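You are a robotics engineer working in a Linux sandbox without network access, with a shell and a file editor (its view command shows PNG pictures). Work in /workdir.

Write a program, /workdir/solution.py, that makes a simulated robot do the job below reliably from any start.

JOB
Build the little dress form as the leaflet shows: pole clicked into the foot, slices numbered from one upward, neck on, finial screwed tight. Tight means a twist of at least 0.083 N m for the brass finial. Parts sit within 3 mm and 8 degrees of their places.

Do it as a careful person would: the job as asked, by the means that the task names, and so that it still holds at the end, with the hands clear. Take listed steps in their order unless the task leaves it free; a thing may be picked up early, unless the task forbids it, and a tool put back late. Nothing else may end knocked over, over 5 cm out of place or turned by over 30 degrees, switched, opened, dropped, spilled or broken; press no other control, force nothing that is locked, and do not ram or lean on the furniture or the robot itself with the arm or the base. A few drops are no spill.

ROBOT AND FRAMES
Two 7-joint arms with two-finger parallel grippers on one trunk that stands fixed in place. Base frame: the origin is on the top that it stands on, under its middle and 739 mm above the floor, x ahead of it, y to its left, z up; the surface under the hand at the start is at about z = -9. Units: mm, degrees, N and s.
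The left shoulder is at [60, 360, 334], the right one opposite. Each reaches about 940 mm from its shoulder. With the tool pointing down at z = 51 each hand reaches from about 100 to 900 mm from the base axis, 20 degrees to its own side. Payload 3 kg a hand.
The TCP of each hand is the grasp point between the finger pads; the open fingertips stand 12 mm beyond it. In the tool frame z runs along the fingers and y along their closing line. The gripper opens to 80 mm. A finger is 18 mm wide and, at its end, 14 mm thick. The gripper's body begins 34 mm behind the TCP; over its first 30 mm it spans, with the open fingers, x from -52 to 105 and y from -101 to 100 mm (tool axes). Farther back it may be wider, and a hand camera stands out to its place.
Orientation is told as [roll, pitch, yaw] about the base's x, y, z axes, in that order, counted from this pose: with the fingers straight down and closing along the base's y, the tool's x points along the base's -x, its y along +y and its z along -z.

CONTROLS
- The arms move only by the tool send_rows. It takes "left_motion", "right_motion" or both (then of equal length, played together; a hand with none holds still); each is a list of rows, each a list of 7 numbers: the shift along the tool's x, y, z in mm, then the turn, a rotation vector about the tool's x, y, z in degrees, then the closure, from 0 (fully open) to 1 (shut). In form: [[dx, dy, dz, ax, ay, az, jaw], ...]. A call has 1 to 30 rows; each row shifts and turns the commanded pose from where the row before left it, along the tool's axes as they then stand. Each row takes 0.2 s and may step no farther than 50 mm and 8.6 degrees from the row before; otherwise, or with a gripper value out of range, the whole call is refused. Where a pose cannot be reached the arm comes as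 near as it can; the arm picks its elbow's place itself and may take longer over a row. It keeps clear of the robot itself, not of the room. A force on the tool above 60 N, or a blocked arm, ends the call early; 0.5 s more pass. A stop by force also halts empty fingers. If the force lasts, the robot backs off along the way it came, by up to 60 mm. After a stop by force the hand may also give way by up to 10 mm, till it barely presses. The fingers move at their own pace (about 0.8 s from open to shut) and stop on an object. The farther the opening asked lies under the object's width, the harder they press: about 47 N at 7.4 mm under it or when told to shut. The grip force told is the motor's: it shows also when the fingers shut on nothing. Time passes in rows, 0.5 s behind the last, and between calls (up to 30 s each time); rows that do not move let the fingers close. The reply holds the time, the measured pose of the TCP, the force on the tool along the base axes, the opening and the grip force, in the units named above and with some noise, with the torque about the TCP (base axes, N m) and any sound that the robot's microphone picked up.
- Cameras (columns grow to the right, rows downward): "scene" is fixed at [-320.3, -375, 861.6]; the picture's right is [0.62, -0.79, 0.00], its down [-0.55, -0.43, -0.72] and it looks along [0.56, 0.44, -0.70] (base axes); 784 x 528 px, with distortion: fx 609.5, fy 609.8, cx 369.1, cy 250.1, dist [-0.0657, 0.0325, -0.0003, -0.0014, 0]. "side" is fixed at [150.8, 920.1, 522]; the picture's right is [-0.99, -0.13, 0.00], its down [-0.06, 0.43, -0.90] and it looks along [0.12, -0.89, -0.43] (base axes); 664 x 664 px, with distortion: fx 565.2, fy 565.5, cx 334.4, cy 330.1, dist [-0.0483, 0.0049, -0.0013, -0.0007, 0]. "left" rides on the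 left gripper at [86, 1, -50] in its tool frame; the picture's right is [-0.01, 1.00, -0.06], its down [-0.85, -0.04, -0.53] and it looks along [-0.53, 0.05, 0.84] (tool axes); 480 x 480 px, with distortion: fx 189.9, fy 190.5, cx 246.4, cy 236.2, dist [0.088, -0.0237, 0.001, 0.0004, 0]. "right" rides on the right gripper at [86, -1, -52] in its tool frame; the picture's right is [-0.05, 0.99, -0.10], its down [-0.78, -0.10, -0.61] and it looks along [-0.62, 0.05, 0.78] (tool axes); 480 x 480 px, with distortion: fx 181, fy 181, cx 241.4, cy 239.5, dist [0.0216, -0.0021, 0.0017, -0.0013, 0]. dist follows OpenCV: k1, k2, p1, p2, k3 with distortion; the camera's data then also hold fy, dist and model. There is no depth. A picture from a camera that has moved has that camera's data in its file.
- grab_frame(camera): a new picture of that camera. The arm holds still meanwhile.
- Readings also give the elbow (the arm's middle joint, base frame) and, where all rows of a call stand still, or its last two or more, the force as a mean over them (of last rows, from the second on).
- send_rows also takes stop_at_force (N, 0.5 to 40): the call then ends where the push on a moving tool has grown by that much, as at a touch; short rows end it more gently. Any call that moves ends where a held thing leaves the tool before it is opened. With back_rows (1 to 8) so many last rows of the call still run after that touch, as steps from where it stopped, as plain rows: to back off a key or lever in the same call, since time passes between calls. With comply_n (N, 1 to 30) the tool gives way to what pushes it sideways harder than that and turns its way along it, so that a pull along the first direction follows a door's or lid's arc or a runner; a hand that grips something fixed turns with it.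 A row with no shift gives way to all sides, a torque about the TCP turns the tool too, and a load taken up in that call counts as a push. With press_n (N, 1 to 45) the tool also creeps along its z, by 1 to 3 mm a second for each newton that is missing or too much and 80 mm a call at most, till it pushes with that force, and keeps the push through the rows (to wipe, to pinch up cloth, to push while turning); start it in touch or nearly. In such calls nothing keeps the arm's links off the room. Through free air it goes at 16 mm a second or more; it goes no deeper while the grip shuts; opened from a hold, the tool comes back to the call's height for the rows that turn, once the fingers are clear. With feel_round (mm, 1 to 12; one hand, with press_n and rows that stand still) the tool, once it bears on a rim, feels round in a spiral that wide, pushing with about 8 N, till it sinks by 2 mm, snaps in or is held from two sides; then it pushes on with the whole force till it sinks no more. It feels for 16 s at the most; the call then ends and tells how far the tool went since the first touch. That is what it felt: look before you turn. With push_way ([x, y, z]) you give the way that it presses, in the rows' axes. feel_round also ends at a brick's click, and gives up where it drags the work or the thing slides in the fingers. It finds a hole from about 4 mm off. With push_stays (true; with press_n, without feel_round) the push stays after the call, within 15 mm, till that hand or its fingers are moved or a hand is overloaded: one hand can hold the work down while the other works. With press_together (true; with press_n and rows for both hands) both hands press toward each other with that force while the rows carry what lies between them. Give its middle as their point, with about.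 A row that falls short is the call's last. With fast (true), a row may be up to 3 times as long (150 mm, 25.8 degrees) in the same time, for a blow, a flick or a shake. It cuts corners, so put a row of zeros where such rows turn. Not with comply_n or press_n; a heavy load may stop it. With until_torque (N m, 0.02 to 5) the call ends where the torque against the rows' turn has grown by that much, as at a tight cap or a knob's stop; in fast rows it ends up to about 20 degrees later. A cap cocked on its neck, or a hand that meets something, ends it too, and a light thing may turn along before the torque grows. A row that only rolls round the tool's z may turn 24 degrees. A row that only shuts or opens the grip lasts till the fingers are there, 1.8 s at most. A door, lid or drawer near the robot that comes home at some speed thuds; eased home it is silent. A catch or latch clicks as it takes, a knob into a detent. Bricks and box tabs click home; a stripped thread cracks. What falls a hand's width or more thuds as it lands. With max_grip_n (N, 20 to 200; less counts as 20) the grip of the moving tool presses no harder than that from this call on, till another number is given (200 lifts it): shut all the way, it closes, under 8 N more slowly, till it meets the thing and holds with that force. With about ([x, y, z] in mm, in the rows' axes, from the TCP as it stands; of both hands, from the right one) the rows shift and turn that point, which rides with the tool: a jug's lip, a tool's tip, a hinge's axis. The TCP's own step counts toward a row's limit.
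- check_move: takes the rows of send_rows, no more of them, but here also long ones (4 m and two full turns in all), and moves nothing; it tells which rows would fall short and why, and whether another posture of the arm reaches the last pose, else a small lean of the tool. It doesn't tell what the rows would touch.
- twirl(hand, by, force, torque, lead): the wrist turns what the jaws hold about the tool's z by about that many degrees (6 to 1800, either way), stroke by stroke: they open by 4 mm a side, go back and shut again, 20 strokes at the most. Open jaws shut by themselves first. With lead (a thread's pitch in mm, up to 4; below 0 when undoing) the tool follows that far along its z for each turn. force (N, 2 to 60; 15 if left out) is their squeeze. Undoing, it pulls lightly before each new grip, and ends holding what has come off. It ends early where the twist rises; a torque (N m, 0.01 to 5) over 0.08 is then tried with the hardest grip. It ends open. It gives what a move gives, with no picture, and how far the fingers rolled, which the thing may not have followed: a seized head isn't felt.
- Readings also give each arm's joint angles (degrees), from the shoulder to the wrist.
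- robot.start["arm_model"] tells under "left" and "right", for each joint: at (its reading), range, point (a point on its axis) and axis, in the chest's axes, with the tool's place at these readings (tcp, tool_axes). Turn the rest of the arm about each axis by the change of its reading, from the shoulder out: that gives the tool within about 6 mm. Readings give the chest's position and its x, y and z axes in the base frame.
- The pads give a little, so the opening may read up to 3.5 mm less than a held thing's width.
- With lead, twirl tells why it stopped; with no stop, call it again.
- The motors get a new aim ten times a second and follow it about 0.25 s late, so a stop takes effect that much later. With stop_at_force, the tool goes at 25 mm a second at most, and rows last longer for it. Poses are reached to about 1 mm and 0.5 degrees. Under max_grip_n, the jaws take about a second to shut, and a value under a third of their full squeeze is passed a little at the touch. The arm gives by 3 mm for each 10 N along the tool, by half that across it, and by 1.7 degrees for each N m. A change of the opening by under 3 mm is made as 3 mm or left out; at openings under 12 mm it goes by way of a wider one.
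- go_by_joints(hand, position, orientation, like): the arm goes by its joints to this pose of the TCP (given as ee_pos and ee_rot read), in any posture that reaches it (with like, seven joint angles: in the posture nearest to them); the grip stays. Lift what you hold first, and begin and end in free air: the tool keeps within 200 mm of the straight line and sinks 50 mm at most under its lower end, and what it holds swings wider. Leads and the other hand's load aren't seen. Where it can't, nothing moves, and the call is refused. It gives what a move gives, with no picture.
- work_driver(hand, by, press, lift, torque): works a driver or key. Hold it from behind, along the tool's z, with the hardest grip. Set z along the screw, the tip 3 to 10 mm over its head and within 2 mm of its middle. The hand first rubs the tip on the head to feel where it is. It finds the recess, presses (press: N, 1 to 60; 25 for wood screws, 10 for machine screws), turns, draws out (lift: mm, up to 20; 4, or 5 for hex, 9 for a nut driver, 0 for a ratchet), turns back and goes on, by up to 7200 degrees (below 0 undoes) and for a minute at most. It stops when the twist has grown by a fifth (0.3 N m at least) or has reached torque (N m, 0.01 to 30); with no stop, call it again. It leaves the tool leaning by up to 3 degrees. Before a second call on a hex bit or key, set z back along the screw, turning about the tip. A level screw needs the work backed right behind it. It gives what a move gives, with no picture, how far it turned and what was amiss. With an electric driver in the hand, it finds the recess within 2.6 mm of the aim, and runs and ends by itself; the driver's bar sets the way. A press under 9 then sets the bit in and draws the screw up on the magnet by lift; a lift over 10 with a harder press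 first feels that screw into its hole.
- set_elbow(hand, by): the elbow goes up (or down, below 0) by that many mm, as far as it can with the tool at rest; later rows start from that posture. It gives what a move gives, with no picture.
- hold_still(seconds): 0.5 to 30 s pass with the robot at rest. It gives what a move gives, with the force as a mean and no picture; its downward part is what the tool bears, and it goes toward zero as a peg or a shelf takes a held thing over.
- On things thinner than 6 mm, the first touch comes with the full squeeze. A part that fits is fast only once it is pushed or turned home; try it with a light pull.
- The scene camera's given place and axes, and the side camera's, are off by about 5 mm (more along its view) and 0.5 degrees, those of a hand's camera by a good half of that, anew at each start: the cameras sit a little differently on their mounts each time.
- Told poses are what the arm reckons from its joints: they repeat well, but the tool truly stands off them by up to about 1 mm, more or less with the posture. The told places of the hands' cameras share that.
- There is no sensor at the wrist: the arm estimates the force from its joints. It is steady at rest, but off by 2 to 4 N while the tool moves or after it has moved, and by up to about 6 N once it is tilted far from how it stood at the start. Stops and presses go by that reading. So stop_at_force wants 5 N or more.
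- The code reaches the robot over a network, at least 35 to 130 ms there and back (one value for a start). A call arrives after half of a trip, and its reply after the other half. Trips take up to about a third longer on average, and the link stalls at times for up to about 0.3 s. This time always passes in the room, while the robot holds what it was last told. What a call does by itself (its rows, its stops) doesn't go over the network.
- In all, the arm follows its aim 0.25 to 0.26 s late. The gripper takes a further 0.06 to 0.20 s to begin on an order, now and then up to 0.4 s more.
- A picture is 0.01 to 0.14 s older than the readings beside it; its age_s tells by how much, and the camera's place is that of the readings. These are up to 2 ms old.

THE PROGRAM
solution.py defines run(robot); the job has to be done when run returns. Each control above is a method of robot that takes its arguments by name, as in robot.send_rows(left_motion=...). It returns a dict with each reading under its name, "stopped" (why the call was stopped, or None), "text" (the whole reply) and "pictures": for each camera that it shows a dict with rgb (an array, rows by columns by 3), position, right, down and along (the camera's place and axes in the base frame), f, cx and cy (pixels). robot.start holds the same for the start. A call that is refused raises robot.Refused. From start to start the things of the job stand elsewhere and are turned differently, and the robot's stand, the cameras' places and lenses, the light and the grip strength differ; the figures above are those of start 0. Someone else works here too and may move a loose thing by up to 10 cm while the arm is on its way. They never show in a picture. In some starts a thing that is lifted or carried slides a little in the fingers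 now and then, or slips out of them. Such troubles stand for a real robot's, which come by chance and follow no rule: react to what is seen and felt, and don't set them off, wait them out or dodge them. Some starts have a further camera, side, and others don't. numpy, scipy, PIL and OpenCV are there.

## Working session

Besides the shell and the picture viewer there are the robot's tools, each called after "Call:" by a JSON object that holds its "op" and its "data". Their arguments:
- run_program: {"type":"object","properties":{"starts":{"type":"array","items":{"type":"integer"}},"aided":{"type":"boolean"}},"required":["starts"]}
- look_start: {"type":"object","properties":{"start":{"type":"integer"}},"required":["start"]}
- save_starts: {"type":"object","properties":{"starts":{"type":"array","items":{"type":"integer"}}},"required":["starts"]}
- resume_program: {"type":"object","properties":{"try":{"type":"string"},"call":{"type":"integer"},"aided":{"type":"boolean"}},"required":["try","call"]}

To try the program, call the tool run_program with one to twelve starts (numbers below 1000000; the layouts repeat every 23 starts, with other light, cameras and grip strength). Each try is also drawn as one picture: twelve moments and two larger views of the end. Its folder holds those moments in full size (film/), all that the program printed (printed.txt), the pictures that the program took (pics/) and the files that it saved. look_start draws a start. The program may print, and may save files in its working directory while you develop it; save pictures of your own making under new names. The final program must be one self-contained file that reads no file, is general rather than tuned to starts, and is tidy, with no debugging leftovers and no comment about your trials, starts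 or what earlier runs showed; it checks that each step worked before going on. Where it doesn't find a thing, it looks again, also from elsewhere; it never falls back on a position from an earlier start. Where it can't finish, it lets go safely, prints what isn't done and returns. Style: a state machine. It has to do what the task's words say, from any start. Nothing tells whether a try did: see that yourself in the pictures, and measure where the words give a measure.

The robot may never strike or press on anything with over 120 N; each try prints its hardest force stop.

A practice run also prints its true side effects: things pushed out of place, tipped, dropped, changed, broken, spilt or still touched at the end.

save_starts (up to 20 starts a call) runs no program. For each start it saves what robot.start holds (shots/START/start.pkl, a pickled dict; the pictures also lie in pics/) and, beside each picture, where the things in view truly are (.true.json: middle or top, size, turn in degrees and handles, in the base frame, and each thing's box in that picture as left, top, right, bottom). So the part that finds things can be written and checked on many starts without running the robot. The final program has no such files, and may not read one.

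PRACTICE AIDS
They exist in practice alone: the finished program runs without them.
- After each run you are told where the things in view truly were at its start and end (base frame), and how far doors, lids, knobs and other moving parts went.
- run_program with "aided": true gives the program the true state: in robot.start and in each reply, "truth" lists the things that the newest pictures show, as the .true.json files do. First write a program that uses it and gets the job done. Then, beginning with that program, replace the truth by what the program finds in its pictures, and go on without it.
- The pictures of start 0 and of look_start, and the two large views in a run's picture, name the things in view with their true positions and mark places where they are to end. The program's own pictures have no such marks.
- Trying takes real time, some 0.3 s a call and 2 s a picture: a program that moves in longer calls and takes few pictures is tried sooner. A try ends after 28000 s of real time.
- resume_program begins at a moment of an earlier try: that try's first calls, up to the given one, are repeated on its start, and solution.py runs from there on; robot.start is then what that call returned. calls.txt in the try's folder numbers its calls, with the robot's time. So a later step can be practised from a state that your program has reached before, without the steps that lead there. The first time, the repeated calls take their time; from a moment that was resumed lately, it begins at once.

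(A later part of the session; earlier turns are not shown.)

View /workdir/runs/083_start1160/film.png

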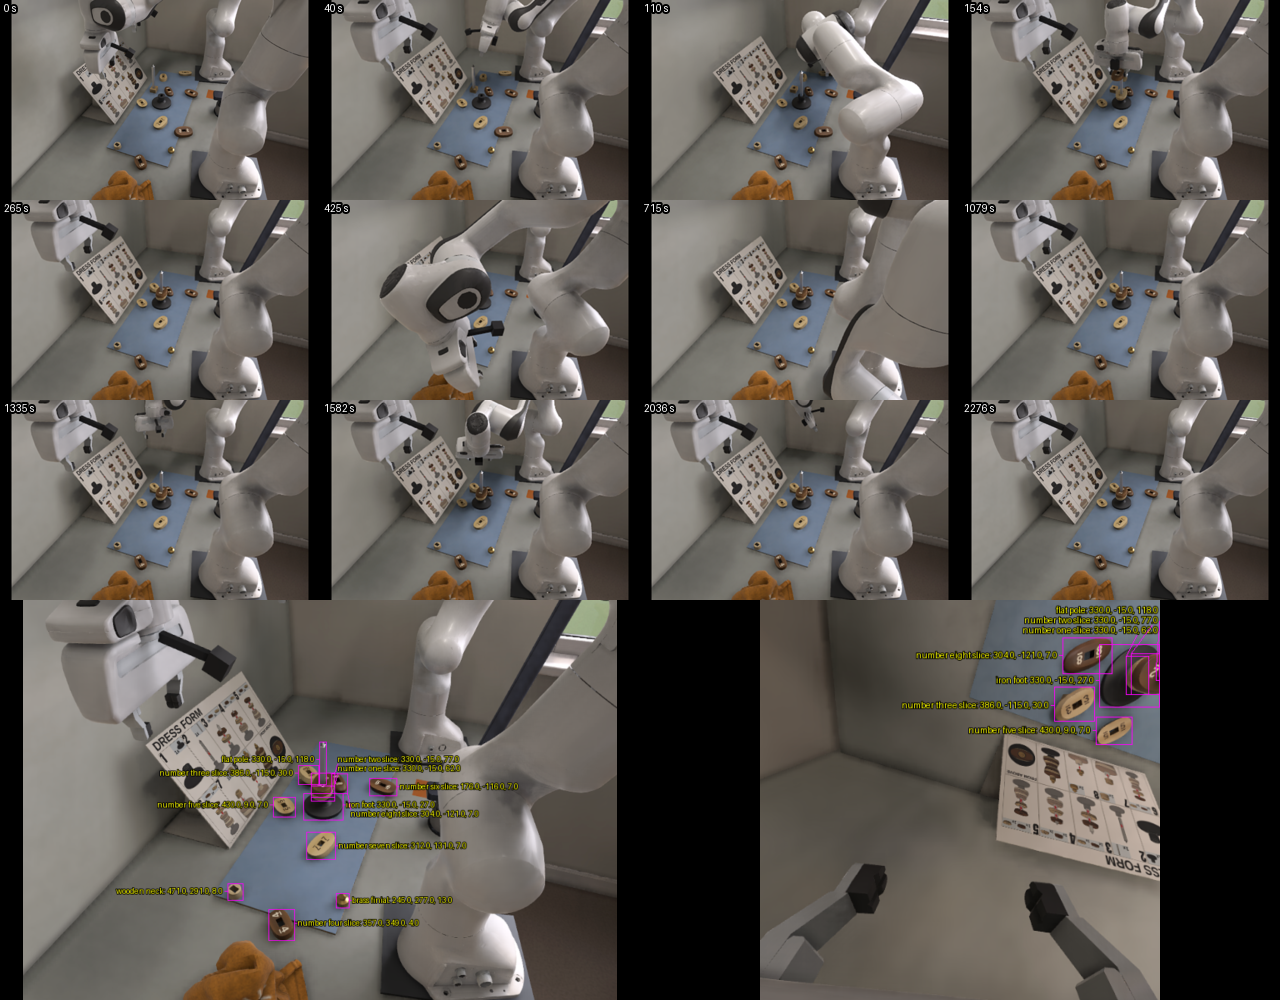

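View /workdir/runs/083_start1167/film.png

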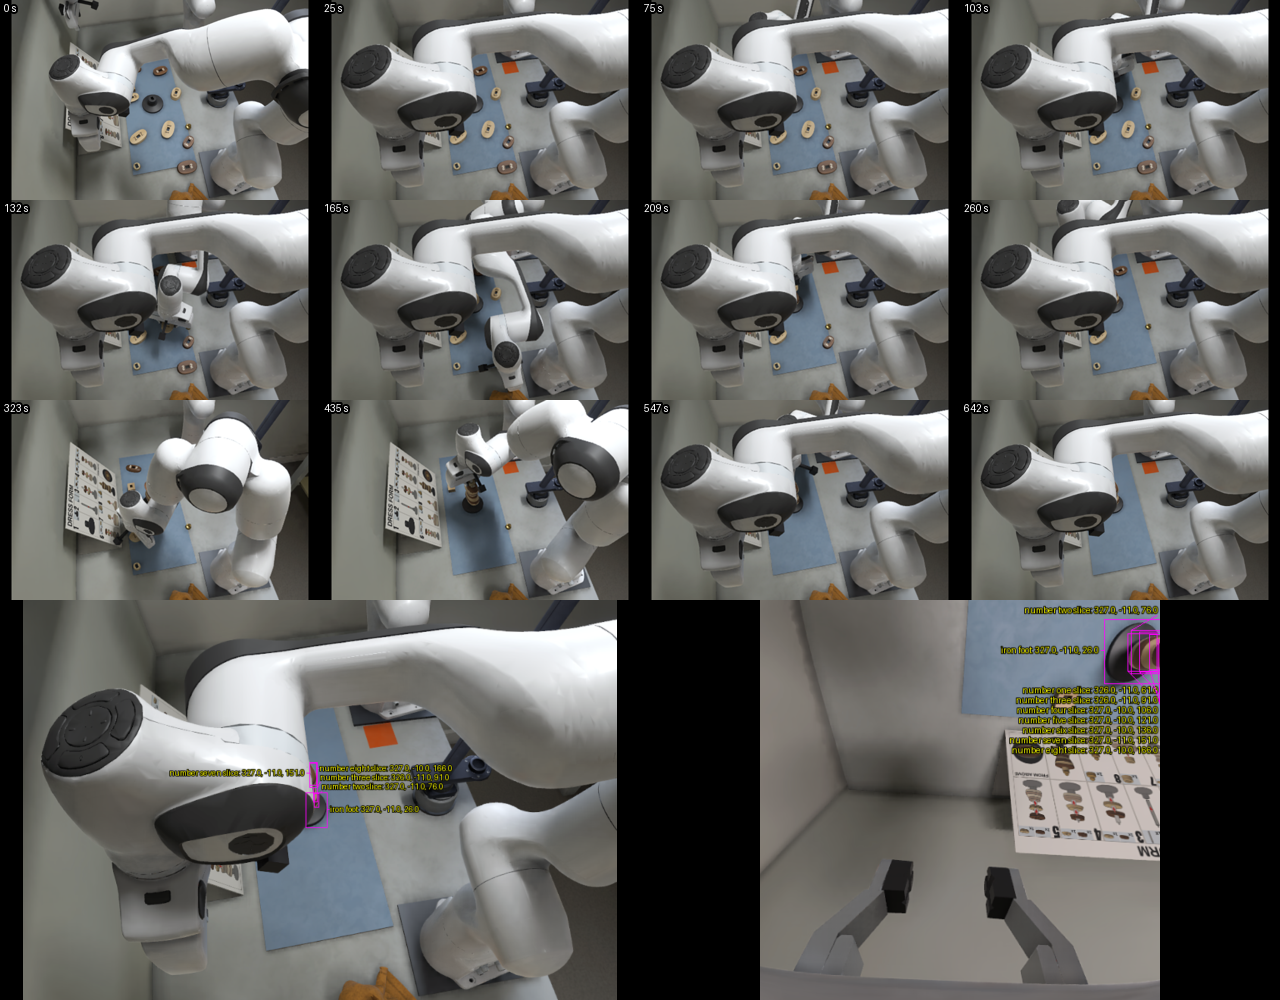

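```bash
cd /workdir; ls runs/083_start1160 runs/083_start1160/film; ls runs/083_start1160/pics | wc -l; grep -n -i "stop" runs/083_start1160/calls.txt | cut -c1-250 | head -20
```

```text
runs/083_start1160:
calls.txt
film
film.png
pics
printed.txt
solution.py

runs/083_start1160/film:
00_0s.png
01_40s.png
02_110s.png
03_154s.png
04_265s.png
05_425s.png
06_715s.png
07_1079s.png
08_1335s.png
09_1582s.png
10_2036s.png
11_2276s.png
646
```

```bash
cd /workdir; cat src/35_finding.py
```

```text
# ---------------------------------------------------------------- finding the things

@cache
def pattern(name):
    """The look of the marks on a shape's top, at one pixel to the millimetre."""
    fine, (a, b) = 8, (25, 12) if name in SLICES else (12, 9)
    marks = SHAPES[name].marks
    canvas = np.zeros(((2 * b + 1) * fine, (2 * a + 1) * fine), np.float32)
    for group, level in ((marks[:1], marks[0][1] or -0.15), (marks[1:], marks[-1][1] * 0.9)):
        cv2.fillPoly(canvas, [((loop[:, :2] + [a + 0.5, b + 0.5]) * fine).astype(np.int32) for loop, _ in group], level)
    return cv2.GaussianBlur(cv2.resize(canvas, (2 * a + 1, 2 * b + 1), interpolation=cv2.INTER_AREA), (0, 0), 0.9)


def read_marks(view, names, T, scale, reach, turns):
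    """For each name, how like its marks the picture is around the pose T, and the pose where it is most so."""
    b, a = np.array(pattern(names[0]).shape) // 2 + reach
    x, y = np.meshgrid(np.arange(-a, a + 1.0), np.arange(-b, b + 1.0))
    top = np.stack([x, y, np.full(x.shape, SHAPES[names[0]].height)], -1) * scale
    best = dict.fromkeys(names, (0.0, T))
    for turn in turns:
        turned = T @ pose(angles=(0, 0, turn))
        points = apply(turned, top)
        patch, shown = sample(view.light, view.project(points)[0]), view.shows(points)
        covered = cv2.matchTemplate(shown.astype(np.float32), np.ones_like(pattern(names[0])), cv2.TM_CCORR)
        for name in names:
            likeness = cv2.matchTemplate(patch, pattern(name), cv2.TM_CCOEFF_NORMED)
            _, score, _, spot = cv2.minMaxLoc(likeness * (covered > 0.9 * pattern(name).size))
            if score > best[name][0]:
                best[name] = score, turned @ pose([*(np.array(spot) - reach) * scale, 0])
    return best


def turn_to_marks(body, views, reach):
    """Turns a round body so that its hole lies as the views show it, and tells how like a hole that is."""
    turns = span(87, 6)
    scores = [np.mean([read_marks(view, [body.name], body.T, body.scale, reach, [turn])[body.name][0] for view in views] or 0)
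              for turn in turns]
    body.T = body.T @ pose(angles=(0, 0, turns[np.argmax(scores)]))
    return max(scores)


def best_views(views, point, count):
    """The views that show a point in most detail."""
    around = point + disc(22, 0, 6)
    return sorted([view for view in views if view.shows(around).all()], key=lambda view: -view.detail(point))[:count]


class Map:
    """What views agree on, as seen from above at one height."""

    STEP = 2.5

    def __init__(self, views, height, depths=(30, 660)):
        x, y = np.meshgrid(np.arange(*depths, self.STEP), np.arange(-680, 760, self.STEP))
        self.points = np.stack([x, y, np.full(x.shape, height)], -1)
        self.warm, self.blue, self.dark, total = np.zeros((4, *x.shape))
        for view in views:
            weight = view.detail(self.points) * view.shows(self.points)
            pixels = view.project(self.points)[0]
            tint = sample(view.tint, pixels) - view.eye.cast
            self.warm += weight * (tint > 0.17)
            self.blue += weight * (tint < -0.17)
            self.dark += weight * (np.abs(tint) < 0.25) * (sample(view.light, pixels) < 0.8 * np.median(view.light))
            total += weight
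        for layer in (self.warm, self.blue, self.dark):
            layer /= np.maximum(total, 0.15)

    def brush(self, radius):
        return cv2.getStructuringElement(cv2.MORPH_ELLIPSE, (2 * int(radius / self.STEP) + 1,) * 2)

    def bulk(self, layer, radius):
        """Where a layer has room for a disc of that radius."""
        return cv2.morphologyEx((layer > 0.5).astype(np.uint8), cv2.MORPH_OPEN, self.brush(radius))

    def patches(self, mask):
        """The points of each connected patch of a mask, the largest first."""
        count, labels = cv2.connectedComponents(mask)
        return sorted((self.points[labels == k] for k in range(1, count)), key=len, reverse=True)

    def small_fry(self, layer):
        """A layer without the patches that are far larger than any part."""
        labels = cv2.connectedComponents(self.bulk(layer, 5))[1]
        return layer * ((labels == 0) | (np.bincount(labels.ravel())[labels] * self.STEP ** 2 < 22000))

    def peaks(self, layer, inner, outer, least):
        """The middles of the patches that fill a disc of the inner radius and end before the outer one."""
        away = norm(np.stack(np.meshgrid(*[span(outer + 10, self.STEP)] * 2)), axis=0)
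        core, ring = away < inner, (away > outer) & (away < outer + 10)
        score = cv2.filter2D(layer, -1, core / core.sum() - ring / ring.sum())
        score = cv2.GaussianBlur(score, (0, 0), inner / self.STEP / 3)
        tops = (score > least) & (score == cv2.dilate(score, self.brush(1.5 * inner)))
        return self.points[tops][np.argsort(-score[tops])]

    def without(self, layer, bodies, rim):
        """A layer with the ground that bodies stand on left out."""
        keep = np.ones(layer.shape, np.uint8)
        for body in bodies:
            cells = (body.world(body.shape.points)[:, :2] - self.points[0, 0, :2]) / self.STEP
            cv2.fillConvexPoly(keep, cv2.convexHull(cells.round().astype(np.int32)), 0)
        return layer * cv2.erode(keep, self.brush(rim))


LEVEL = spread(3, 3, 0.05, 4)
LOOSE = spread(3, 4, 10, 5)
WIDE = (8, 6, 5, 4, 4, 3, 2.5, 2, 1.5)
LARGE, SMALL = (22, 45, 0.45), (11, 20, 0.3)  # the peaks that a slice and a smaller part make on a map


def board_guesses(views, room):
    """The work board where it was last seen, and where the largest blue patch is."""
    if room.board is not None:
        yield Body("board", SHAPES["board"], room.board, room.scale)
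    layout = Map(views, 0.0)
    for patch in layout.patches(layout.bulk(layout.without(layout.blue, room.stand, 10), 14))[:1]:
        middle, sides, turn = cv2.minAreaRect(patch[:, :2].astype(np.float32))
        yield Body("board", SHAPES["board"], pose([*middle, -2], (0, 0, wrap(turn + 90 * (sides[0] > sides[1]), 180))),
                   max(sides) / 2 / BOARD[1])


def find_board(views, room):
    """The work board, with the cameras set right by its edges."""
    for eye in {view.eye for view in views}:
        eye.cast = np.median(np.concatenate([view.tint[view.clear > 0] for view in views if view.eye is eye]))
    for board in board_guesses(views, room):
        sweep(board, views, [], span(16, 4), span(16, 4), span(8, 4), [0], [0], span(2, 0.7))
        share = fit([board], views, [spread(5, 5, 0.05, 2)], reaches=WIDE, calibrate=True)[0]
        if share > 0.5 and 0.85 < board.scale < 1.2:
            return board
        for view in views:
            view.eye.error[:] = view.error[:] = 0
            view.update()
    return None


def shown(shape, body, views, others=()):
    """What share of the edges of a shape, which is a detail of a body, the views show."""
    return fit([Body("detail", shape, body.T, body.scale)], views, [spread(0.5, 0.5, 0.05, 0.05)], others, (2, 1.5))[0]


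def settle(body, views, room):
    """Fits a part that may lie askew, lays it flat if it all but is, and tells how well it fits."""
    others = room.others(body.name)
    share = fit([body], views, [LOOSE], others)[0]
    floor = room.floor(body.T[None, :3, 3], rim=0)[0]
    if tilt_of(body.T) * body.shape.outline[:, 0].max() < 120 and abs(body.T[2, 3] - floor) < 2.5:
        body.T = pose([*body.T[:2, 3], floor], (0, 0, yaw_of(body.T)))
        share = fit([body], views, [spread(2, 0.5, 0.05, 3)], others, reaches=(3, 2, 1.5))[0]
    return share


def find_form(views, room, count):
    """The foot, with so many parts on it. Its heading is told by them, by a pole in it, or else by its socket."""
    layout = Map(views, room.board[2, 3] + 12)
    spots = room.near_board(layout.peaks(layout.dark + layout.warm * (count > 1), 42, 58, 0.2), 60)[:3 + count // 2]
    found = []
    for spot in [body.T[:3, 3] for body in room.things.values() if body.name == "form"] + list(spots):
        foot, seen = Body("foot", SHAPES["foot"], pose([*spot[:2], room.board[2, 3]]), room.scale), best_views(views, spot, 6)
        sweep(foot, seen, [], span(24, 2), span(24, 2), [0], [0], [0], [0])
        fit([foot], seen, [spread(3, 0.5, 0.05, 0.01)], reaches=(4, 4))
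        form = max((Body("form", form_shape(max(count, 1)), foot.T @ pose(angles=(0, 0, turn)), room.scale)
                    for turn in range(0, 180, 10)), key=lambda body: sweep(body, seen[:4], [], *[[0]] * 6))
        form.shape = form_shape(count)
        if not count and np.isinf(find_mounted("pole", seen, form)):
            turn_to_marks(foot, best_views(views, foot.world(SOCKET * UP), 4), 3)
            form.T = foot.T
        found.append((fit([form], seen, [spread(2, 0.5, 0.05, 4)], reaches=(3, 2, 1.5))[0], form))
        if found[-1][0] > 0.6:
            break
    return likeliest(found, 0.35)


def leaflet_guesses(views, room):
    """The leaflet's face where it was last seen, and at several distances beyond the board."""
    if "leaflet" in room.things:
        yield Body("sheet", SHAPES["sheet"], room.things["leaflet"].T)
    for beyond in (28, 40, 16, 52, 64, 76, 88):
        sheet = Body("sheet", SHAPES["sheet"], room.board @ pose(BOARD * [1, 0, -1] * room.scale + [beyond, 0, 0]))
        sweep(sheet, views, [], span(6, 3), [0], [0], [0], [0], span(9, 0.75))
        sweep(sheet, views, [], span(6, 3), span(198, 3), [0], [0], [0], span(1.5, 0.75))
        yield sheet


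def find_leaflet(views, room):
    """Other edges run like the leaflet's foot, so it has to fit well all round."""
    found = []
    for sheet in leaflet_guesses(views, room):
        found.append((fit([sheet], views, [spread(5, 1, (0.05, 1), 2)])[0], Body("leaflet", SHAPES["leaflet"], sheet.T)))
        if found[-1][0] > 0.8:
            break
    return likeliest(found, 0.65)


def find_clutter(views, room):
    """Low mounds over whatever large, warm-coloured things lie beside the board."""
    layout = Map(views, room.table + 25)
    beside = np.abs(apply(inv(room.board), layout.points)[..., 1]) < 630
    mounds = []
    for patch in layout.patches(layout.bulk(layout.warm * beside, 55)):
        rim = cv2.convexHull(patch[:, :2].astype(np.float32))[:, 0]
        mounds.append(Body("clutter", Shape([Solid(np.c_[rim, np.zeros(len(rim))], np.c_[
            0.55 * rim + 0.45 * patch[:, :2].mean(0), np.full(len(rim), 95)])]), pose((0, 0, room.table))))
    return {("clutter", k): mound for k, mound in enumerate(mounds)}


def likeliest(found, least):
    share, body = max(found, key=lambda pair: pair[0], default=(0, None))
    return body if share > least else None


def resting(name, spot, room, angles=(0, 0, 0)):
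    """A part so turned, with its middle over a spot and its lowest point on the floor."""
    body = Body(name, SHAPES[name], pose(angles=angles), room.scale)
    return body.at(moved(body.T, [*(spot - body.middle)[:2], room.floor(spot[None], rim=10)[0] - body.outline[:, 2].min()]))


def find_slices(views, room, spots):
    """The slices that lie face up at these spots, told apart by their numbers."""
    scores, tried = np.zeros((len(spots), len(SLICES))), {}
    for j, spot in enumerate(spots):
        seen = best_views(views, spot, 5)
        reads = [read_marks(view, SLICES, resting(1, spot, room).T, room.scale, 12, span(86, 8)) for view in seen[:3]]
        likeness = np.array([np.mean([read[number][0] for read in reads] or 0) for number in SLICES])
        for k in np.flatnonzero(likeness > max(0.45, likeness.max() - 0.12)):
            body = tried[j, k] = Body(SLICES[k], SHAPES[SLICES[k]], likeliest([read[SLICES[k]] for read in reads], 0), room.scale)
            share = settle(body, seen, room)
            if DEBUG and share > 0.5: print("   slice", body.name, np.array([likeness[k], share, shown(INK[body.name], body, seen[:3])]))
            if share > 0.45 and shown(INK[body.name], body, seen[:3]) > 0.35:
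                scores[j, k] = 1 + likeness[k] + share
    found = {}
    for j, k in zip(*linear_sum_assignment(scores, maximize=True)):
        if scores[j, k] and all(flat_gap(tried[j, k].T, other.T) > 25 for other in found.values()):
            found[SLICES[k]] = tried[j, k]
    return found


def tumbled(name, spot, room):
    """A slice, the neck or the finial in all the ways that it may have come to rest at a spot."""
    leans = {"neck": [(0, 0), (180, 0), (95, 0), (0, 95)], "finial": [(0, 0), (0, 90), (0, 116)]}.get(
        name, [(0, 0), (22, 0), (0, 18), (180, 0), (202, 0), (180, 18), (90, 0)])
    return [resting(name, spot, room, (*lean, yaw)) for lean in leans for yaw in range(0, 360 if sum(lean) % 180 else 180, 15)]


def best_guess(guesses, views, room):
    """Fits the most promising of many guesses at how a part lies at one spot, and gives the best with how well it fits."""
    seen = best_views(views, guesses[0].middle, 6)
    others = [body for body in room.others(guesses[0].name) if body.gap(guesses[0].middle[None])[0] < 90]
    guesses = sorted(guesses, key=lambda body: -sweep(body, seen[:4], others, span(12, 2), span(12, 2), *[[0]] * 4,
                                                      frame=pose(body.middle), marked=body.name not in SLICES))
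    found = []
    for upright in (True, False):
        for body in [body for body in guesses if body.upright == upright][:4]:
            found.append((fit([body], seen, [LOOSE], others, (4, 3, 3, 2, 2, 1.5))[0], body.at(body.T)))
            turn = min(5, 300 / body.height)
            sweep(body, seen[:4], others, span(2, 2), span(2, 2), span(6, 3), span(2 * turn, turn), span(2 * turn, turn),
                  span(turn, turn), frame=pose(body.middle))
            found.append((fit([body], seen, [LOOSE], others, (3, 3, 2, 2, 1.5))[0], body))
    share, body = max(found, key=lambda pair: pair[0])
    if DEBUG: print("   guess", body.name, body.middle, [round(max([float(s) for s, b in found if b.upright == u] or [0]), 2) for u in (1, 0)])
    if body.upright:
        settle(body, seen, room)
    return share, body


def find_tumbled(views, room, names, spots, doubt=0.13):
    """Those of the named parts that lie at these spots, any way up. One that is not upright has to fit better by the doubt."""
    shares, found = dict.fromkeys(names, 0), {}
    for spot in spots:
        tried = [best_guess(tumbled(name, spot, room), views, room) for name in names if shares[name] < 0.75]
        for share, body in sorted(tried, key=lambda pair: pair[0] + doubt * pair[1].upright)[-1:]:
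            if share > max(shares[body.name], 0.55 + doubt * (not body.upright)):
                shares[body.name], found[body.name] = share, body
    return found


def bars(views, room):
    """The spots and headings at which two long edges run side by side, as far apart as the pole is wide."""
    layout = Map([], room.board[2, 3] + 9)
    grain, total = np.zeros(layout.points.shape[:2], complex), 0.15
    for view in views:
        weight = view.detail(layout.points) * view.shows(layout.points)
        top = sample(view.smooth, view.project(layout.points)[0])
        slopes = (cv2.Sobel(top, -1, 1, 0) + 1j * cv2.Sobel(top, -1, 0, 1)) ** 2
        grain += weight * slopes.sum(-1) / (np.abs(slopes).sum(-1) + 1500)
        total += weight
    grain = layout.without(grain / total, [*room.things.values(), *room.stand], 3)
    headings, scores = np.arange(0, 180, 3), []
    x, y = np.meshgrid(*[span(80, layout.STEP)] * 2)
    for way in np.exp(-1j * np.radians(headings)):
        along = (x + 1j * y) * way
        lines = [np.exp(-(along.imag - side * room.scale) ** 2 / 4) * (np.abs(along.real) < 76) for side in (8.4, -8.4)]
        scores.append(np.minimum(*[cv2.filter2D(-(grain * way ** 2).real, -1, line / line.sum()) for line in lines]))
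    best = np.max(scores, 0) * room.over_board(layout.points, 190)
    tops = np.argwhere((best > 0.15) & (best == cv2.dilate(best, layout.brush(25))))
    return [(layout.points[j, k], headings[np.argmax([score[j, k] for score in scores])])
            for j, k in sorted(tops, key=lambda top: -best[tuple(top)])]


def pole_guesses(views, room):
    """The pole upright or leaning in its holder, standing free, and fallen over, each with how well it fits."""
    home, others = Body("pole", SHAPES["pole"], moved(room.things["holder"].T, 4 * UP), room.scale), room.others("pole")
    pole = home.at(home.T)
    yield fit([pole], views, [spread(2, 1, 1, 4)], others)[0], pole
    pole = home.at(home.T)
    sweep(pole, views, others, [0], [0], range(0, 20, 4), span(12, 0.8), span(12, 0.8), [0])
    yield fit([pole], views, [LOOSE], others, (3, 3, 2, 2, 1.5))[0], pole
    tiles = home.world(np.array(sorted(corners(span(200, 50), span(200, 50), [0]), key=norm)))
    for spot, yaw in product(room.near_board(tiles, 25), (0, 60, 120)):
        pole = resting("pole", spot, room, (0, 0, yaw))
        seen = best_views(views, pole.middle, 5)
        sweep(pole, seen, [], span(27, 3), span(27, 3), *[[0]] * 4, frame=home.T)
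        if fit([pole], seen, [spread(3, 1, 0.3, 30)], reaches=(4, 3, 2, 1.5))[0] > 0.42:
            yield best_guess([resting("pole", pole.middle, room, (0, 0, turn)) for turn in range(0, 180, 15)], views, room)
    for spot, heading in bars(views, room)[:5]:
        lying = [resting("pole", spot, room, (90 + lean, 0, heading + 90)) for lean in span(12, 3)]
        yield best_guess([body.at(body.T @ pose(shift * UP)) for body in lying for shift in span(48, 24)], views, room)


def find_pole(views, room):
    """The pole, wherever it is. Many edges look somewhat like a lying one, so that has to fit better, and in several views."""
    found = []
    for share, pole in pole_guesses(views, room):
        if sum(len(Edges(view, pole, room.others("pole"))) > 30 for view in views) > 1:
            found.append((share - 0.1 * (not pole.upright), pole))
        if likeliest(found, 0.62):
            break
    if DEBUG: print("   pole", [round(float(share), 2) for share, _ in found])
    pole = likeliest(found, 0.48)
    return pole and stud_end(pole, views)


def stud_end(pole, views):
    """The pole as it is or end for end, whichever puts its stud where the views show one."""
    ends = [pole] + [pole.at(pole.T @ pose(157.7 * UP, (180, 0, 0)))] * (not pole.upright)
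    if DEBUG: print("   studs", np.array([shown(SHAPES["stud"], body, views) for body in ends]))
    return max(ends, key=lambda body: shown(SHAPES["stud"], body, views))


def take_stock(views, room, count):
    """Fills the room with what the views show, so many parts being on the form."""
    board = find_board(views, room)
    if board is None:
        raise Trouble("the work board is not in sight")
    room.furnish(board.T, board.scale)
    holder = Body("holder", SHAPES["holder"], board.T @ pose(HOLDER_ON_BOARD * board.scale, (0, 0, 90)), board.scale)
    fixed = {"holder": holder, "leaflet": find_leaflet(views, room), "form": find_form(views, room, count)}
    for name, body in fixed.items():
        if body is None:
            raise Trouble(f"the {name} is not in sight")
    room.things = fixed | find_clutter(views, room)
    layout = Map(views, room.board[2, 3] + 10)
    warm = layout.without(layout.warm, fixed.values(), 4)
    slices = find_slices(views, room, room.near_board(layout.peaks(warm, *LARGE), 190)[:16])
    room.things |= {name: slices[name] for name in ORDER[count:] if name in slices}
    calibrate(views, room, board)
    for group, size in ((SLICES, LARGE), (("neck", "finial"), SMALL)):
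        spots = layout.peaks(layout.without(layout.small_fry(warm), room.things.values(), 5), *size)
        missing = [name for name in ORDER[count:] if name in group and name not in room.things]
        room.things |= find_tumbled(views, room, missing, room.near_board(spots, 190)[:6])
    if not count and (pole := find_pole(views, room)):
        room.things["pole"] = pole
    calibrate(views, room, board)
    if not count:
        room.around.append(seated("pole", fixed["form"]))  # the arms keep clear of its place, whether it is there yet or not


def calibrate(views, room, board):
    """Fits the board, the things on it and the cameras to one another."""
    bodies = [board] + [body for body in room.things.values() if body.name not in ("leaflet", "clutter")]
    fit(bodies, views, [LOOSE if tilt_of(body.T) > 0.5 else LEVEL for body in bodies], reaches=(3, 3, 2, 2, 1.5), calibrate=True)
    room.furnish(board.T, board.scale)


def recognise(body, view, others, slack):
    """Fits a part to one close view, and tells whether it is there and is the part that it was taken for."""
    share = fit([body], [view], [slack], others, (6, 5, 4, 3, 2, 2, 1.5))[0]
    if DEBUG: print("   recognise", body.name, round(share, 2))
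    if body.name == "pole":
        return share > 0.4 and stud_end(body, [view]) is body
    if body.name not in SLICES or not body.upright:
        return share > 0.4
    reads = {number: read[0] for number, read in read_marks(view, SLICES, body.T, body.scale, 2, [0]).items()}
    if DEBUG: print("   reads", np.round(list(reads.values()), 2), round(shown(INK[body.name], body, [view]), 2))
    return min(share, shown(INK[body.name], body, [view])) > 0.4 and reads[body.name] > max(reads.values()) - 0.02


def seated(name, form, rise=0):
    return Body(name, SHAPES[name], form.T @ pose((SEATS[name] * form.scale + rise) * UP), form.scale)


def find_mounted(name, views, form):
    """How far over its place on the form the views show a part; infinite if it is not there."""
    under, found = [form.at(moved(form.T, -UP))], []
    for rises in ([0], range(2, 9, 2)):
        body = seated(name, form)
        sweep(body, views, under, [0], [0], rises, [0], [0], span(3, 3))
        found.append((fit([body], views, [spread(0.6, 3, 1, 3)], under, (3.4, 3, 2, 2, 1.5))[0] - 0.02 * len(found), body))
    body = likeliest(found, 0.5)
    if DEBUG: print("   mounted", name, [round(float(share), 2) for share, _ in found], body and (body.T - seated(name, form).T)[:3, 3])
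    if body is None or name in SLICES and shown(INK[name], body, views, under) < 0.35:
        return np.inf
    return body.T[2, 3] - seated(name, form).T[2, 3]


def find_perched(name, views, room):
    """A slice or the neck that has stayed on the pole's shoulder; None if it is not there."""
    form = room.things["form"]
    guesses = [Body(name, SHAPES[name], form.T @ pose(SHOULDER * form.scale * UP, (0, 0, yaw)), form.scale)
               for yaw in range(0, 180, 15)]
    return likeliest([best_guess(guesses, views, room)], 0.55)


def find_stray(name, views, room):
    """A part that has rolled far from the board, or stands on its edge and so looks small; None if there is none."""
    layout = Map(views, room.board[2, 3] + 10, (-100, 800))
    warm = layout.without(layout.small_fry(layout.warm), room.things.values(), 5)
    spots = [room.near_board(layout.peaks(warm, *size), 320)[:8] for size in [LARGE] * (name in SLICES) + [SMALL]]
    return find_tumbled(views, room, [name], np.vstack(spots), 0).get(name)


def study_form(form, count, view, others):
    """Fits the form, with so many parts on it, to a close view, and tells whether it is there. The pole's top counts most."""
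    if not count:
        foot = Body("foot", SHAPES["foot"], form.T, form.scale)
        if turn_to_marks(foot, [view], 3) > 0.7 and turn_between(form.T, foot.T) > 15:
            form.T = foot.T
            sweep(form, [view], others, span(1.5, 0.5), span(1.5, 0.5), [0], [0], [0], span(8, 1))
    share = fit([form], [view], [spread(2, 0.1, 0.05, 3)], others)[0]
    if count:
        tip = Body("tip", SHAPES["tip"], form.T, form.scale)
        top = [seated(name, form, -1) for name in ORDER[1:count][-1:]]
        tip_share = fit([tip], [view], [spread(1.5, 0.3, 0.02, 3)], top + others, (4, 3, 2, 2, 1.5))[0]
        if DEBUG: print("   form %.2f tip %.2f" % (share, tip_share), between(form.T, tip.T)[:3])
        if tip_share > 0.45:
            form.T = tip.T
    return share > 0.35


def load_guesses(body, view):
    """Where a part in the fingers may be: as it was, or slid and swung by a little or by more. The neck may have rolled."""
    guess = body.at(body.T)
    if body.name == "neck":
        sweep(guess, [view], [], span(3, 1), span(2, 1), [0], [0], [0], span(39, 3))
    yield guess
    pads, swing = view.tool @ inv(PAD), min(4, 100 / body.height)
    if body.name == "pole":
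        for slides in ([0], np.arange(-36, 9, 1.5)):
            yield max((body.at(body.T @ pose(slide * UP)) for slide in slides),
                      key=lambda guess: sweep(guess, [view], [], span(1, 1), [0], [0], [0], span(8, swing), [0], frame=pads))
    else:
        for far in (1, 3):
            guess = body.at(body.T)
            sweep(guess, [view], [], span(4 * far, far), span(2, 1), span(4 * far, far), span(swing, swing),
                  span(2 * swing * far, swing * far), span(3 * far, 3 * far))
            yield guess
    swung = [body.at(pads @ pose(angles=(0, turn, 0)) @ inv(pads) @ body.T) for turn in span(84, 12)]
    yield from sorted(swung, key=lambda guess: -sweep(guess, [view], [], span(6, 2), [0], span(6, 2), [0], span(6, swing), [0],
                                                      frame=pads))[:3]
    for drop, pitch in product((0, -5), (0, 15, -15, 35, -35)) if body.name in SLICES else ():
        T = body.T @ pose(drop * UP, (0, pitch, 0))
        yield body.at(read_marks(view, [body.name], T, body.scale, 30, span(48, 4))[body.name][1])


def study_load(held, view):
    """The part in the fingers where a view shows it, with its pose in the tool's frame; None if it is not there."""
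    found = []
    turn = 0.05 if held.name == "pole" else 1  # the pole lies flat on the pads
    for body in load_guesses(held.at(view.tool @ held.T), view):
        fit([body], [view], [spread(2, 2, 3, 3 * turn)], reaches=(3.4,) * 4 if len(found) < 3 else (8, 6, 5, 3.4, 3.4))
        share = fit([body], [view], [spread(1, 1, 1, 2 * turn)], reaches=(3, 2, 2, 1.5, 1.5))[0]
        found.append((share - 0.02 * min(len(found), 2), body))
        if DEBUG: print("   load", len(found), round(found[-1][0], 2), between(DOWN, inv(view.tool) @ body.T)[:3])
        if max(share for share, _ in found) > 0.8 - 0.04 * min(len(found), 3):
            break
    body = likeliest(found, 0.4)
    return body and body.at(inv(view.tool) @ body.T)


DEBUG = False
```

```bash
cd /workdir; cat src/60_job.py
```

```text
# ---------------------------------------------------------------- the job

class State(Enum):
    SURVEY = auto()    # look the bench over and find everything on it
    FETCH = auto()     # take up the next part
    DRAG = auto()      # draw it into the open, if the fingers cannot get round it
    SET_DOWN = auto()  # lay it on a free spot, so that it can be taken better
    LINE_UP = auto()   # bring it over the form
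    LOWER = auto()     # put it into the foot, over the pole or onto the stud
    REGRIP = auto()    # take a new hold of the pole or the finial where it stands on the form
    CLICK = auto()     # push the pole home
    SCREW = auto()     # run the finial down its thread by one stroke
    TIGHTEN = auto()   # twist it on, and feel whether it is tight
    INSPECT = auto()   # let go, and see that the part sits in its place
    RECOVER = auto()   # get the hand free after a step went wrong
    LEAVE = auto()     # let go and take the hands away
    DONE = auto()


FASTENING = {"pole": State.CLICK, "finial": State.SCREW}

# Slices that narrow upward by so many mm a side squeeze out of a hard grip on their sides, or even out of a light one.
TAPERED, STEEP = 2.5, 6.0

# Where the left hand looks from, as position and roll, pitch and yaw; the right hand mirrors it.
OUTLOOKS = np.array([(400, 300, 250, 0, 0, 60), (340, 60, 240, 0, 20, 0), (380, 300, 240, 0, -20, -90),
                     (380, 40, 230, 0, 35, -90), (340, 140, 250, 0, 15, -180)], float)
FAR_OUTLOOKS = np.array([(220, 150, 200, 0, 35, 0), (210, 110, 190, 0, 20, 50), (480, 430, 230, 0, 25, -90),
                         (300, 480, 220, 0, 30, 0)], float)


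class Builder:
    """The state machine. Each state's method does its step, checks it, and names the next state."""

    PATIENCE = 18  # setbacks with one part
    TIGHT = 0.083  # N m
    DOUBT, CROSSTALK = 0.03, 0.06  # how far a feel of the twist may be off, in N m and in N m for each N of sideways push

    def __init__(self, robot):
        self.link = Link(robot)
        self.arms = [Arm(side, self.link) for side in ("left", "right")]
        self.room = Room([arm.chain.shoulder for arm in self.arms])
        for arm, other in zip(self.arms, self.arms[::-1]):
            arm.room, arm.other = self.room, other
        self.count = self.surveys = 0
        self.setbacks = self.slips = self.balks = 0  # with the present part
        self.twists = []       # the least twist that the finial can have had, stroke by stroke
        self.tried = []        # the grips used on the present part
        self.fastened = set()  # the parts that were felt to be fast
        self.way = None        # the tool's poses from over the form down onto it
        self.axis = DOWN       # the finial's pose in the tool's frame while it is turned

    @property
    def part(self):
        return ORDER[self.count]

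    @property
    def form(self):
        return self.room.things["form"]

    @property
    def slippery(self):
        """Whether the present part, lying face up, is best taken by its bottom edge."""
        return taper(self.part) > (TAPERED if self.slips else STEEP)

    def run(self, state=State.SURVEY):
        while state is not State.DONE:
            try:
                if self.setbacks > self.PATIENCE and state is not State.RECOVER:
                    state = State.LEAVE
                state = getattr(self, state.name.lower())()
            except (Trouble, self.link.robot.Refused, ArithmeticError, LookupError, ValueError, cv2.error) as trouble:
                print(f"{state.name}: {trouble}")
                self.setbacks += 1
                state = {State.LEAVE: State.DONE, State.RECOVER: State.LEAVE}.get(state, State.RECOVER)
        left = ORDER[self.count:]
        print("Not done: " + ", ".join(map(title, left)) if left else "The dress form is built.")

    def next_part(self):
        self.count, self.tried = self.count + 1, []
        self.setbacks = self.slips = self.balks = 0
        self.form.shape = form_shape(self.count)
        return State.FETCH if self.count < len(ORDER) else State.LEAVE

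    def tour(self, outlooks):
        """Pictures of the bench from both hands, from somewhat other places each time."""
        chance, views = np.random.default_rng(self.surveys), []
        for arm in (self.arm, self.arm.other):
            arm.other.stow()
            if not arm.held:
                arm.set_jaws(80)
            for outlook in outlooks + bool(self.surveys) * chance.uniform(-1, 1, outlooks.shape) * [50, 50, 10, 0, 5, 20]:
                outlook = outlook * [1, arm.outward, 1, 1, 1, arm.outward]
                T = tool_pose(outlook[:3] + 30 * UP * bool(self.surveys), outlook[3:])
                q, gaps, _ = arm.postures([[T]])
                if gaps[0] > 10:
                    arm.travel(T, q[0, 0])
                    views.append(arm.look(arm.held))
        self.surveys += 1
        return views

    def survey(self):
        if not self.surveys:
            for arm in self.arms:
                arm.rise(max(0, 380 - arm.aim[2, 3]))
        views = self.tour(OUTLOOKS)
        take_stock(views, self.room, self.count)
        body = self.room.things.pop(self.part, None)
        if self.arm.held:
            return State.LINE_UP
        if not (body and body.upright):  # what looks like a tumbled part may be something else
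            height = find_mounted(self.part, best_views(views, self.form.world(SEATS[self.part] * UP), 5), self.form)
            if height < 12 and self.part in FASTENING.keys() - self.fastened:
                return State.REGRIP
            if height < 3:
                return self.next_part()
        if body is None and self.part not in FASTENING:
            body = find_perched(self.part, views, self.room)
        if body is None and self.part != "pole":
            body = find_stray(self.part, views + self.tour(FAR_OUTLOOKS), self.room)
        if body is None:
            raise Trouble(f"{title(self.part)} is neither in its place nor to be seen elsewhere")
        self.room.things[self.part] = body
        return State.FETCH

    def holds(self, body):
        """The kinds of hold for a part, the surest first. One that has just been used twice in vain comes last."""
        holds = [Hold.SIDES, Hold.SNUG] + [Hold.WALL] * (body.name in SLICES)
        if self.slippery and body.upright:
            holds = [Hold.LOW, Hold.WALL, *holds[:2]] if taper(body.name) > STEEP else [Hold.LOW, *holds]
        return sorted(holds, key=lambda hold: [grip.hold for grip in self.tried[-2:]] == [hold] * 2)

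    def fetch(self):
        body = self.room.things.get(self.part)
        if body is None:
            return State.SURVEY
        grip = next(filter(None, (choose_grip(self.arms, self.room, body, hold, self.tried) for hold in self.holds(body))), None)
        if grip is None or self.balks > 1:
            return State.DRAG
        self.arm = arm = grip.arm
        arm.other.stow()
        arm.set_jaws(grip.opening)
        arm.travel(way_down(grip.tool(body))[0], grip.q)
        if not recognise(body, arm.look(), self.room.others(body.name), spread(2, 0.3, 0.5, 3)):
            raise Trouble(f"{title(body.name)} is not where it was")
        free, lifted, down = way_down(grip.tool(body))
        self.tried.append(grip)
        self.balks += 1
        if arm.clearance(arm.chain.follow([arm.q], [down])[0], grip.opening, [body.name])[0] < -3:
            raise Trouble(f"the {arm.side} arm has no room to come down to {title(body.name)}")
        touch = 4.5 * (grip.hold is Hold.WALL)  # a fingertip goes on till it bears in the hole
        if (arm.slide(lifted) or arm.ease_down(moved(down, -touch * UP))) and arm.T[2, 3] > down[2, 3] + 2.5:
            raise Trouble(f"the hand was stopped on the way down to {title(body.name)}")
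        self.balks = 0
        gentle = taper(body.name) * body.T[2, 2] > TAPERED and grip.hold in (Hold.SIDES, Hold.SNUG)
        if not arm.clasp(min(body.breadth, grip.opening - 4) - 11, arm.LIGHT if gentle else arm.HARD):
            raise Trouble(f"the fingers missed {title(body.name)}")
        arm.held = body.at(inv(arm.T) @ body.T)
        if arm.slide(lifted, 10) or arm.slide(free) or not arm.gripping:
            self.slips += 1
            raise Trouble(f"{title(body.name)} did not come up")
        del self.room.things[body.name]
        self.check_load()
        return State.LINE_UP

    def drag(self):
        body, self.balks = self.room.things[self.part], 0
        arm, q, (free, lifted, down, goal) = choose_drag(self.arms, self.room, body)
        self.arm, shift = arm, (goal - down)[:3, 3]
        arm.other.stow()
        arm.set_jaws(0, arm.LIGHT)
        arm.travel(free, q)
        if arm.slide(lifted) or not arm.ease_down(moved(down, -7 * UP)) or abs(arm.T[2, 3] - down[2, 3]) > 5:
            raise Trouble(f"the fingertips did not come down on {title(body.name)}")
        arm.slide(moved(arm.aim, shift), 3, press_n=9, push_way=(-arm.aim[2, :3]).tolist())
        arm.aim = arm.T
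        body.T = moved(body.T, (arm.T - down)[:3, 3] * [1, 1, 0])
        self.setbacks += 1
        return State.RECOVER

    def check_load(self):
        """Sees how the part lies in the fingers, and gives the view."""
        view = self.arm.look()
        held = study_load(self.arm.held, view) if self.arm.gripping else None
        if held is None:
            raise Trouble(f"{title(self.part)} is not in the fingers as it should be")
        self.arm.held = held
        return view

    def line_up(self):
        arm = self.arm
        arm.other.stow()
        ways = mount_ways(arm, self.form, arm.held)
        q, gaps, costs = arm.postures(ways, opening=arm.release)
        costs = strain(gaps, costs) + np.abs(q[:, 0] - arm.q).max(1) / 100
        if np.isinf(costs.min()) or not can_mount(arm.held):
            return State.SET_DOWN
        k = costs.argmin()
        arm.travel(ways[k][0], q[k, 0])
        view = self.check_load()
        if not study_form(self.form, self.count, view, [arm.held.at(view.tool @ arm.held.T), *self.room.others("form")]):
            self.setbacks += 1
            return State.SURVEY
        self.way = mount_ways(arm, self.form, arm.held)[k]
        if turn_between(ways[k][1], self.way[1]) > 12:
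            self.setbacks += 1
            return State.LINE_UP
        if arm.slide(moved(self.way[1], 12 * UP)):
            raise Trouble(f"{title(self.part)} did not get over the form")
        return State.LOWER

    def lower(self):
        """Where the part comes down on a rim, it is lifted a little and tried at spots round about."""
        arm, (_, entry, deep), depth = self.arm, self.way, -1
        rim, inside, beyond = {"pole": (0, 14, 3), "finial": (0, 1, 3)}.get(self.part, (TIP - SHOULDER, 20, 0))
        self.link.sounds = ""
        ring = apply(pose(angles=(0, 0, 30 * self.setbacks)), disc(0.8 + 0.6 * (self.setbacks % 2), 0, 5))
        for shift in np.vstack([np.zeros((2, 3)), ring]):
            arm.slide_exactly(moved(entry, shift + (3 - depth) * UP))
            arm.slide(moved(deep, shift - beyond * UP), 3, stop_at_force=7)
            depth = entry[2, 3] - arm.T[2, 3]
            if DEBUG: print("   lowered %.1f" % depth, shift[:2], "off", (arm.T @ arm.held.T - entry @ arm.held.T)[:2, 3])
            if not arm.gripping or depth < rim - 4:
                break
            if depth > inside:
                self.axis = arm.held.T
                awry = self.part == "pole" and (tilt_of(arm.T) > 12 or not 135 < arm.held.T[2, 3] / arm.held.scale < 150)
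                return State.REGRIP if awry else FASTENING.get(self.part, State.INSPECT)
            arm.rise(3)
        raise Trouble(f"{title(self.part)} did not go onto the form")

    def regrip(self):
        arm, name = self.arm, self.part
        point = self.form.world((SHOULDER + (14.5 if name == "finial" else -15)) * UP)
        if arm.held:
            arm.let_go()
            arm.slide(arm.aim @ pose(-30 * UP))
        if norm(arm.T[:3, 3] - point) < 20 and tilt_of(arm.T) < 6:
            arm.roll(-arm.roll_room(-1), 20)
        else:
            ways = [[tool_pose(point + rise * UP, (0, 0, yaw)) for rise in (50, 0)] for yaw in range(0, 360, 30)]
            arm.other.stow()
            _, k, q = cheapest(arm, ways, np.zeros(len(ways)), 44)
            if k is None:
                self.arm = arm.other
                raise Trouble(f"no room for the {arm.side} hand over the form")
            arm.set_jaws(44)
            arm.travel(ways[k][0], q)
        tool = tool_pose(point, (0, 0, yaw_of(arm.aim @ DOWN)))
        if arm.slide(tool, 5, stop_at_force=7):
            raise Trouble(f"the fingers met something on the way to {title(name)}")
        if not arm.clasp(0, 30 if name == "finial" and len(self.twists) < 20 else arm.HARD):
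            raise Trouble(f"the fingers missed {title(name)}")
        self.axis = DOWN
        return FASTENING[name]

    def click(self):
        arm, rest = self.arm, self.arm.aim
        arm.held = None
        while "snap" not in self.link.sounds and arm.aim[2, 3] > rest[2, 3] - 35:
            missing = 54 - arm.reading("wrist_force")[2]
            if missing < 3 or arm.rise(-min(6, missing / 4), 2):
                break
        pushed = arm.reading("wrist_force")[2]
        arm.slide(moved(rest, (arm.T[2, 3] - rest[2, 3]) * UP), 5)
        if "snap" not in self.link.sounds and pushed < 48:
            raise Trouble("the pole did not click")
        self.fastened.add("pole")
        return State.INSPECT

    def screw(self):
        """A finial that has just felt tight is turned slowly and not far, lest the foot turn along with it."""
        arm = self.arm
        step, stroke = (3, 15) if self.twists and self.twists[-1] > self.TIGHT else (8, 240)
        arm.held = None
        arm.rise(-2)
        arm.roll(min(arm.roll_room(1) - 10, stroke), step, self.axis, until_torque=0.2)
        return State.TIGHTEN

    def tighten(self):
        """The twist on the finial is the torque that goes when the fingers open. It has to be felt twice."""
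        arm = self.arm
        arm.rise(arm.T[2, 3] - arm.aim[2, 3])
        arm.roll(8, 2, self.axis)
        force, torque = arm.reading("wrist_force"), arm.reading("wrist_torque")
        arm.set_jaws(arm.width + 12)
        doubt = self.DOUBT + self.CROSSTALK * norm((force - arm.reading("wrist_force"))[:2])
        self.twists.append((torque - arm.reading("wrist_torque"))[2] - doubt)
        if DEBUG: print("   twist %.2f/%.2f" % (self.twists[-1] + doubt, doubt), arm.reading("wrist_force"), arm.T[:3, 3], arm.q[6])
        if sum(twist > self.TIGHT for twist in self.twists[-4:]) > 1:
            print(f"The finial has taken a twist of at least {sorted(self.twists[-4:])[-2]:.2f} N m.")
            self.fastened.add("finial")
            return State.INSPECT
        if not len(self.twists) % 25:
            self.setbacks += 3
            raise Trouble("the finial does not get tight")
        arm.rise(6)
        return State.REGRIP

    def inspect(self):
        arm, form = self.arm, self.form
        arm.let_go()
        arm.rise(form.world((TIP + (50 if self.part == "finial" else 34)) * UP)[2] - arm.aim[2, 3])
        if find_mounted(self.part, [arm.look()], form) > 3:
            raise Trouble(f"{title(self.part)} is not to be seen in its place")
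        return self.next_part()

    def set_down(self):
        arm = self.arm
        tool, q = choose_rest(arm, self.room, self.slippery and arm.held.T[2, 2] < 0)
        free, lifted, down = way_down(tool)
        arm.travel(free, q)
        if not arm.slide(lifted, 5, stop_at_force=7):
            arm.ease_down(down)
        body = arm.held.at(down @ arm.held.T)
        arm.let_go()
        arm.slide(moved(lifted, max(0, arm.T[2, 3] - down[2, 3]) * UP))
        arm.slide(free)
        self.setbacks += 1
        return self.refind(body.at(pose([*body.T[:2, 3], self.room.board[2, 3]], (0, 0, yaw_of(body.T)))))

    def refind(self, body):
        """Looks whether a part lies about where the hand left it."""
        view = self.arm.look()
        if body.name in SLICES:
            body.T = read_marks(view, [body.name], body.T, body.scale, 30, span(60, 5))[body.name][1]
            settle(body, [view], self.room)
        if not recognise(body, view, self.room.others(body.name), spread(3, 0.3, 0.5, 5)):
            return State.SURVEY
        self.room.things[body.name] = body
        return State.FETCH

    def recover(self):
        arm = self.arm
        self.link.call("hold_still", seconds=1)
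        if arm.held and arm.gripping:
            self.room.things.pop(self.part, None)
            arm.withdraw(45)
            return State.LINE_UP if self.setbacks % 3 else State.SET_DOWN
        arm.let_go()
        arm.withdraw(40)
        arm.set_jaws(70)
        body = self.room.things.get(self.part)
        return self.refind(body.at(body.T)) if body and self.setbacks % 4 else State.SURVEY

    def leave(self):
        arm = self.arm
        if arm.held and arm.gripping:
            try:
                self.set_down()
            except Trouble:
                arm.rise(self.room.board[2, 3] - arm.held.at(arm.T @ arm.held.T).outline[:, 2].min(), 5, stop_at_force=6)
        arm.let_go()
        arm.withdraw(40)
        arm.stow()
        arm.other.stow()
        return State.DONE


def run(robot):
    Builder(robot).run()
```

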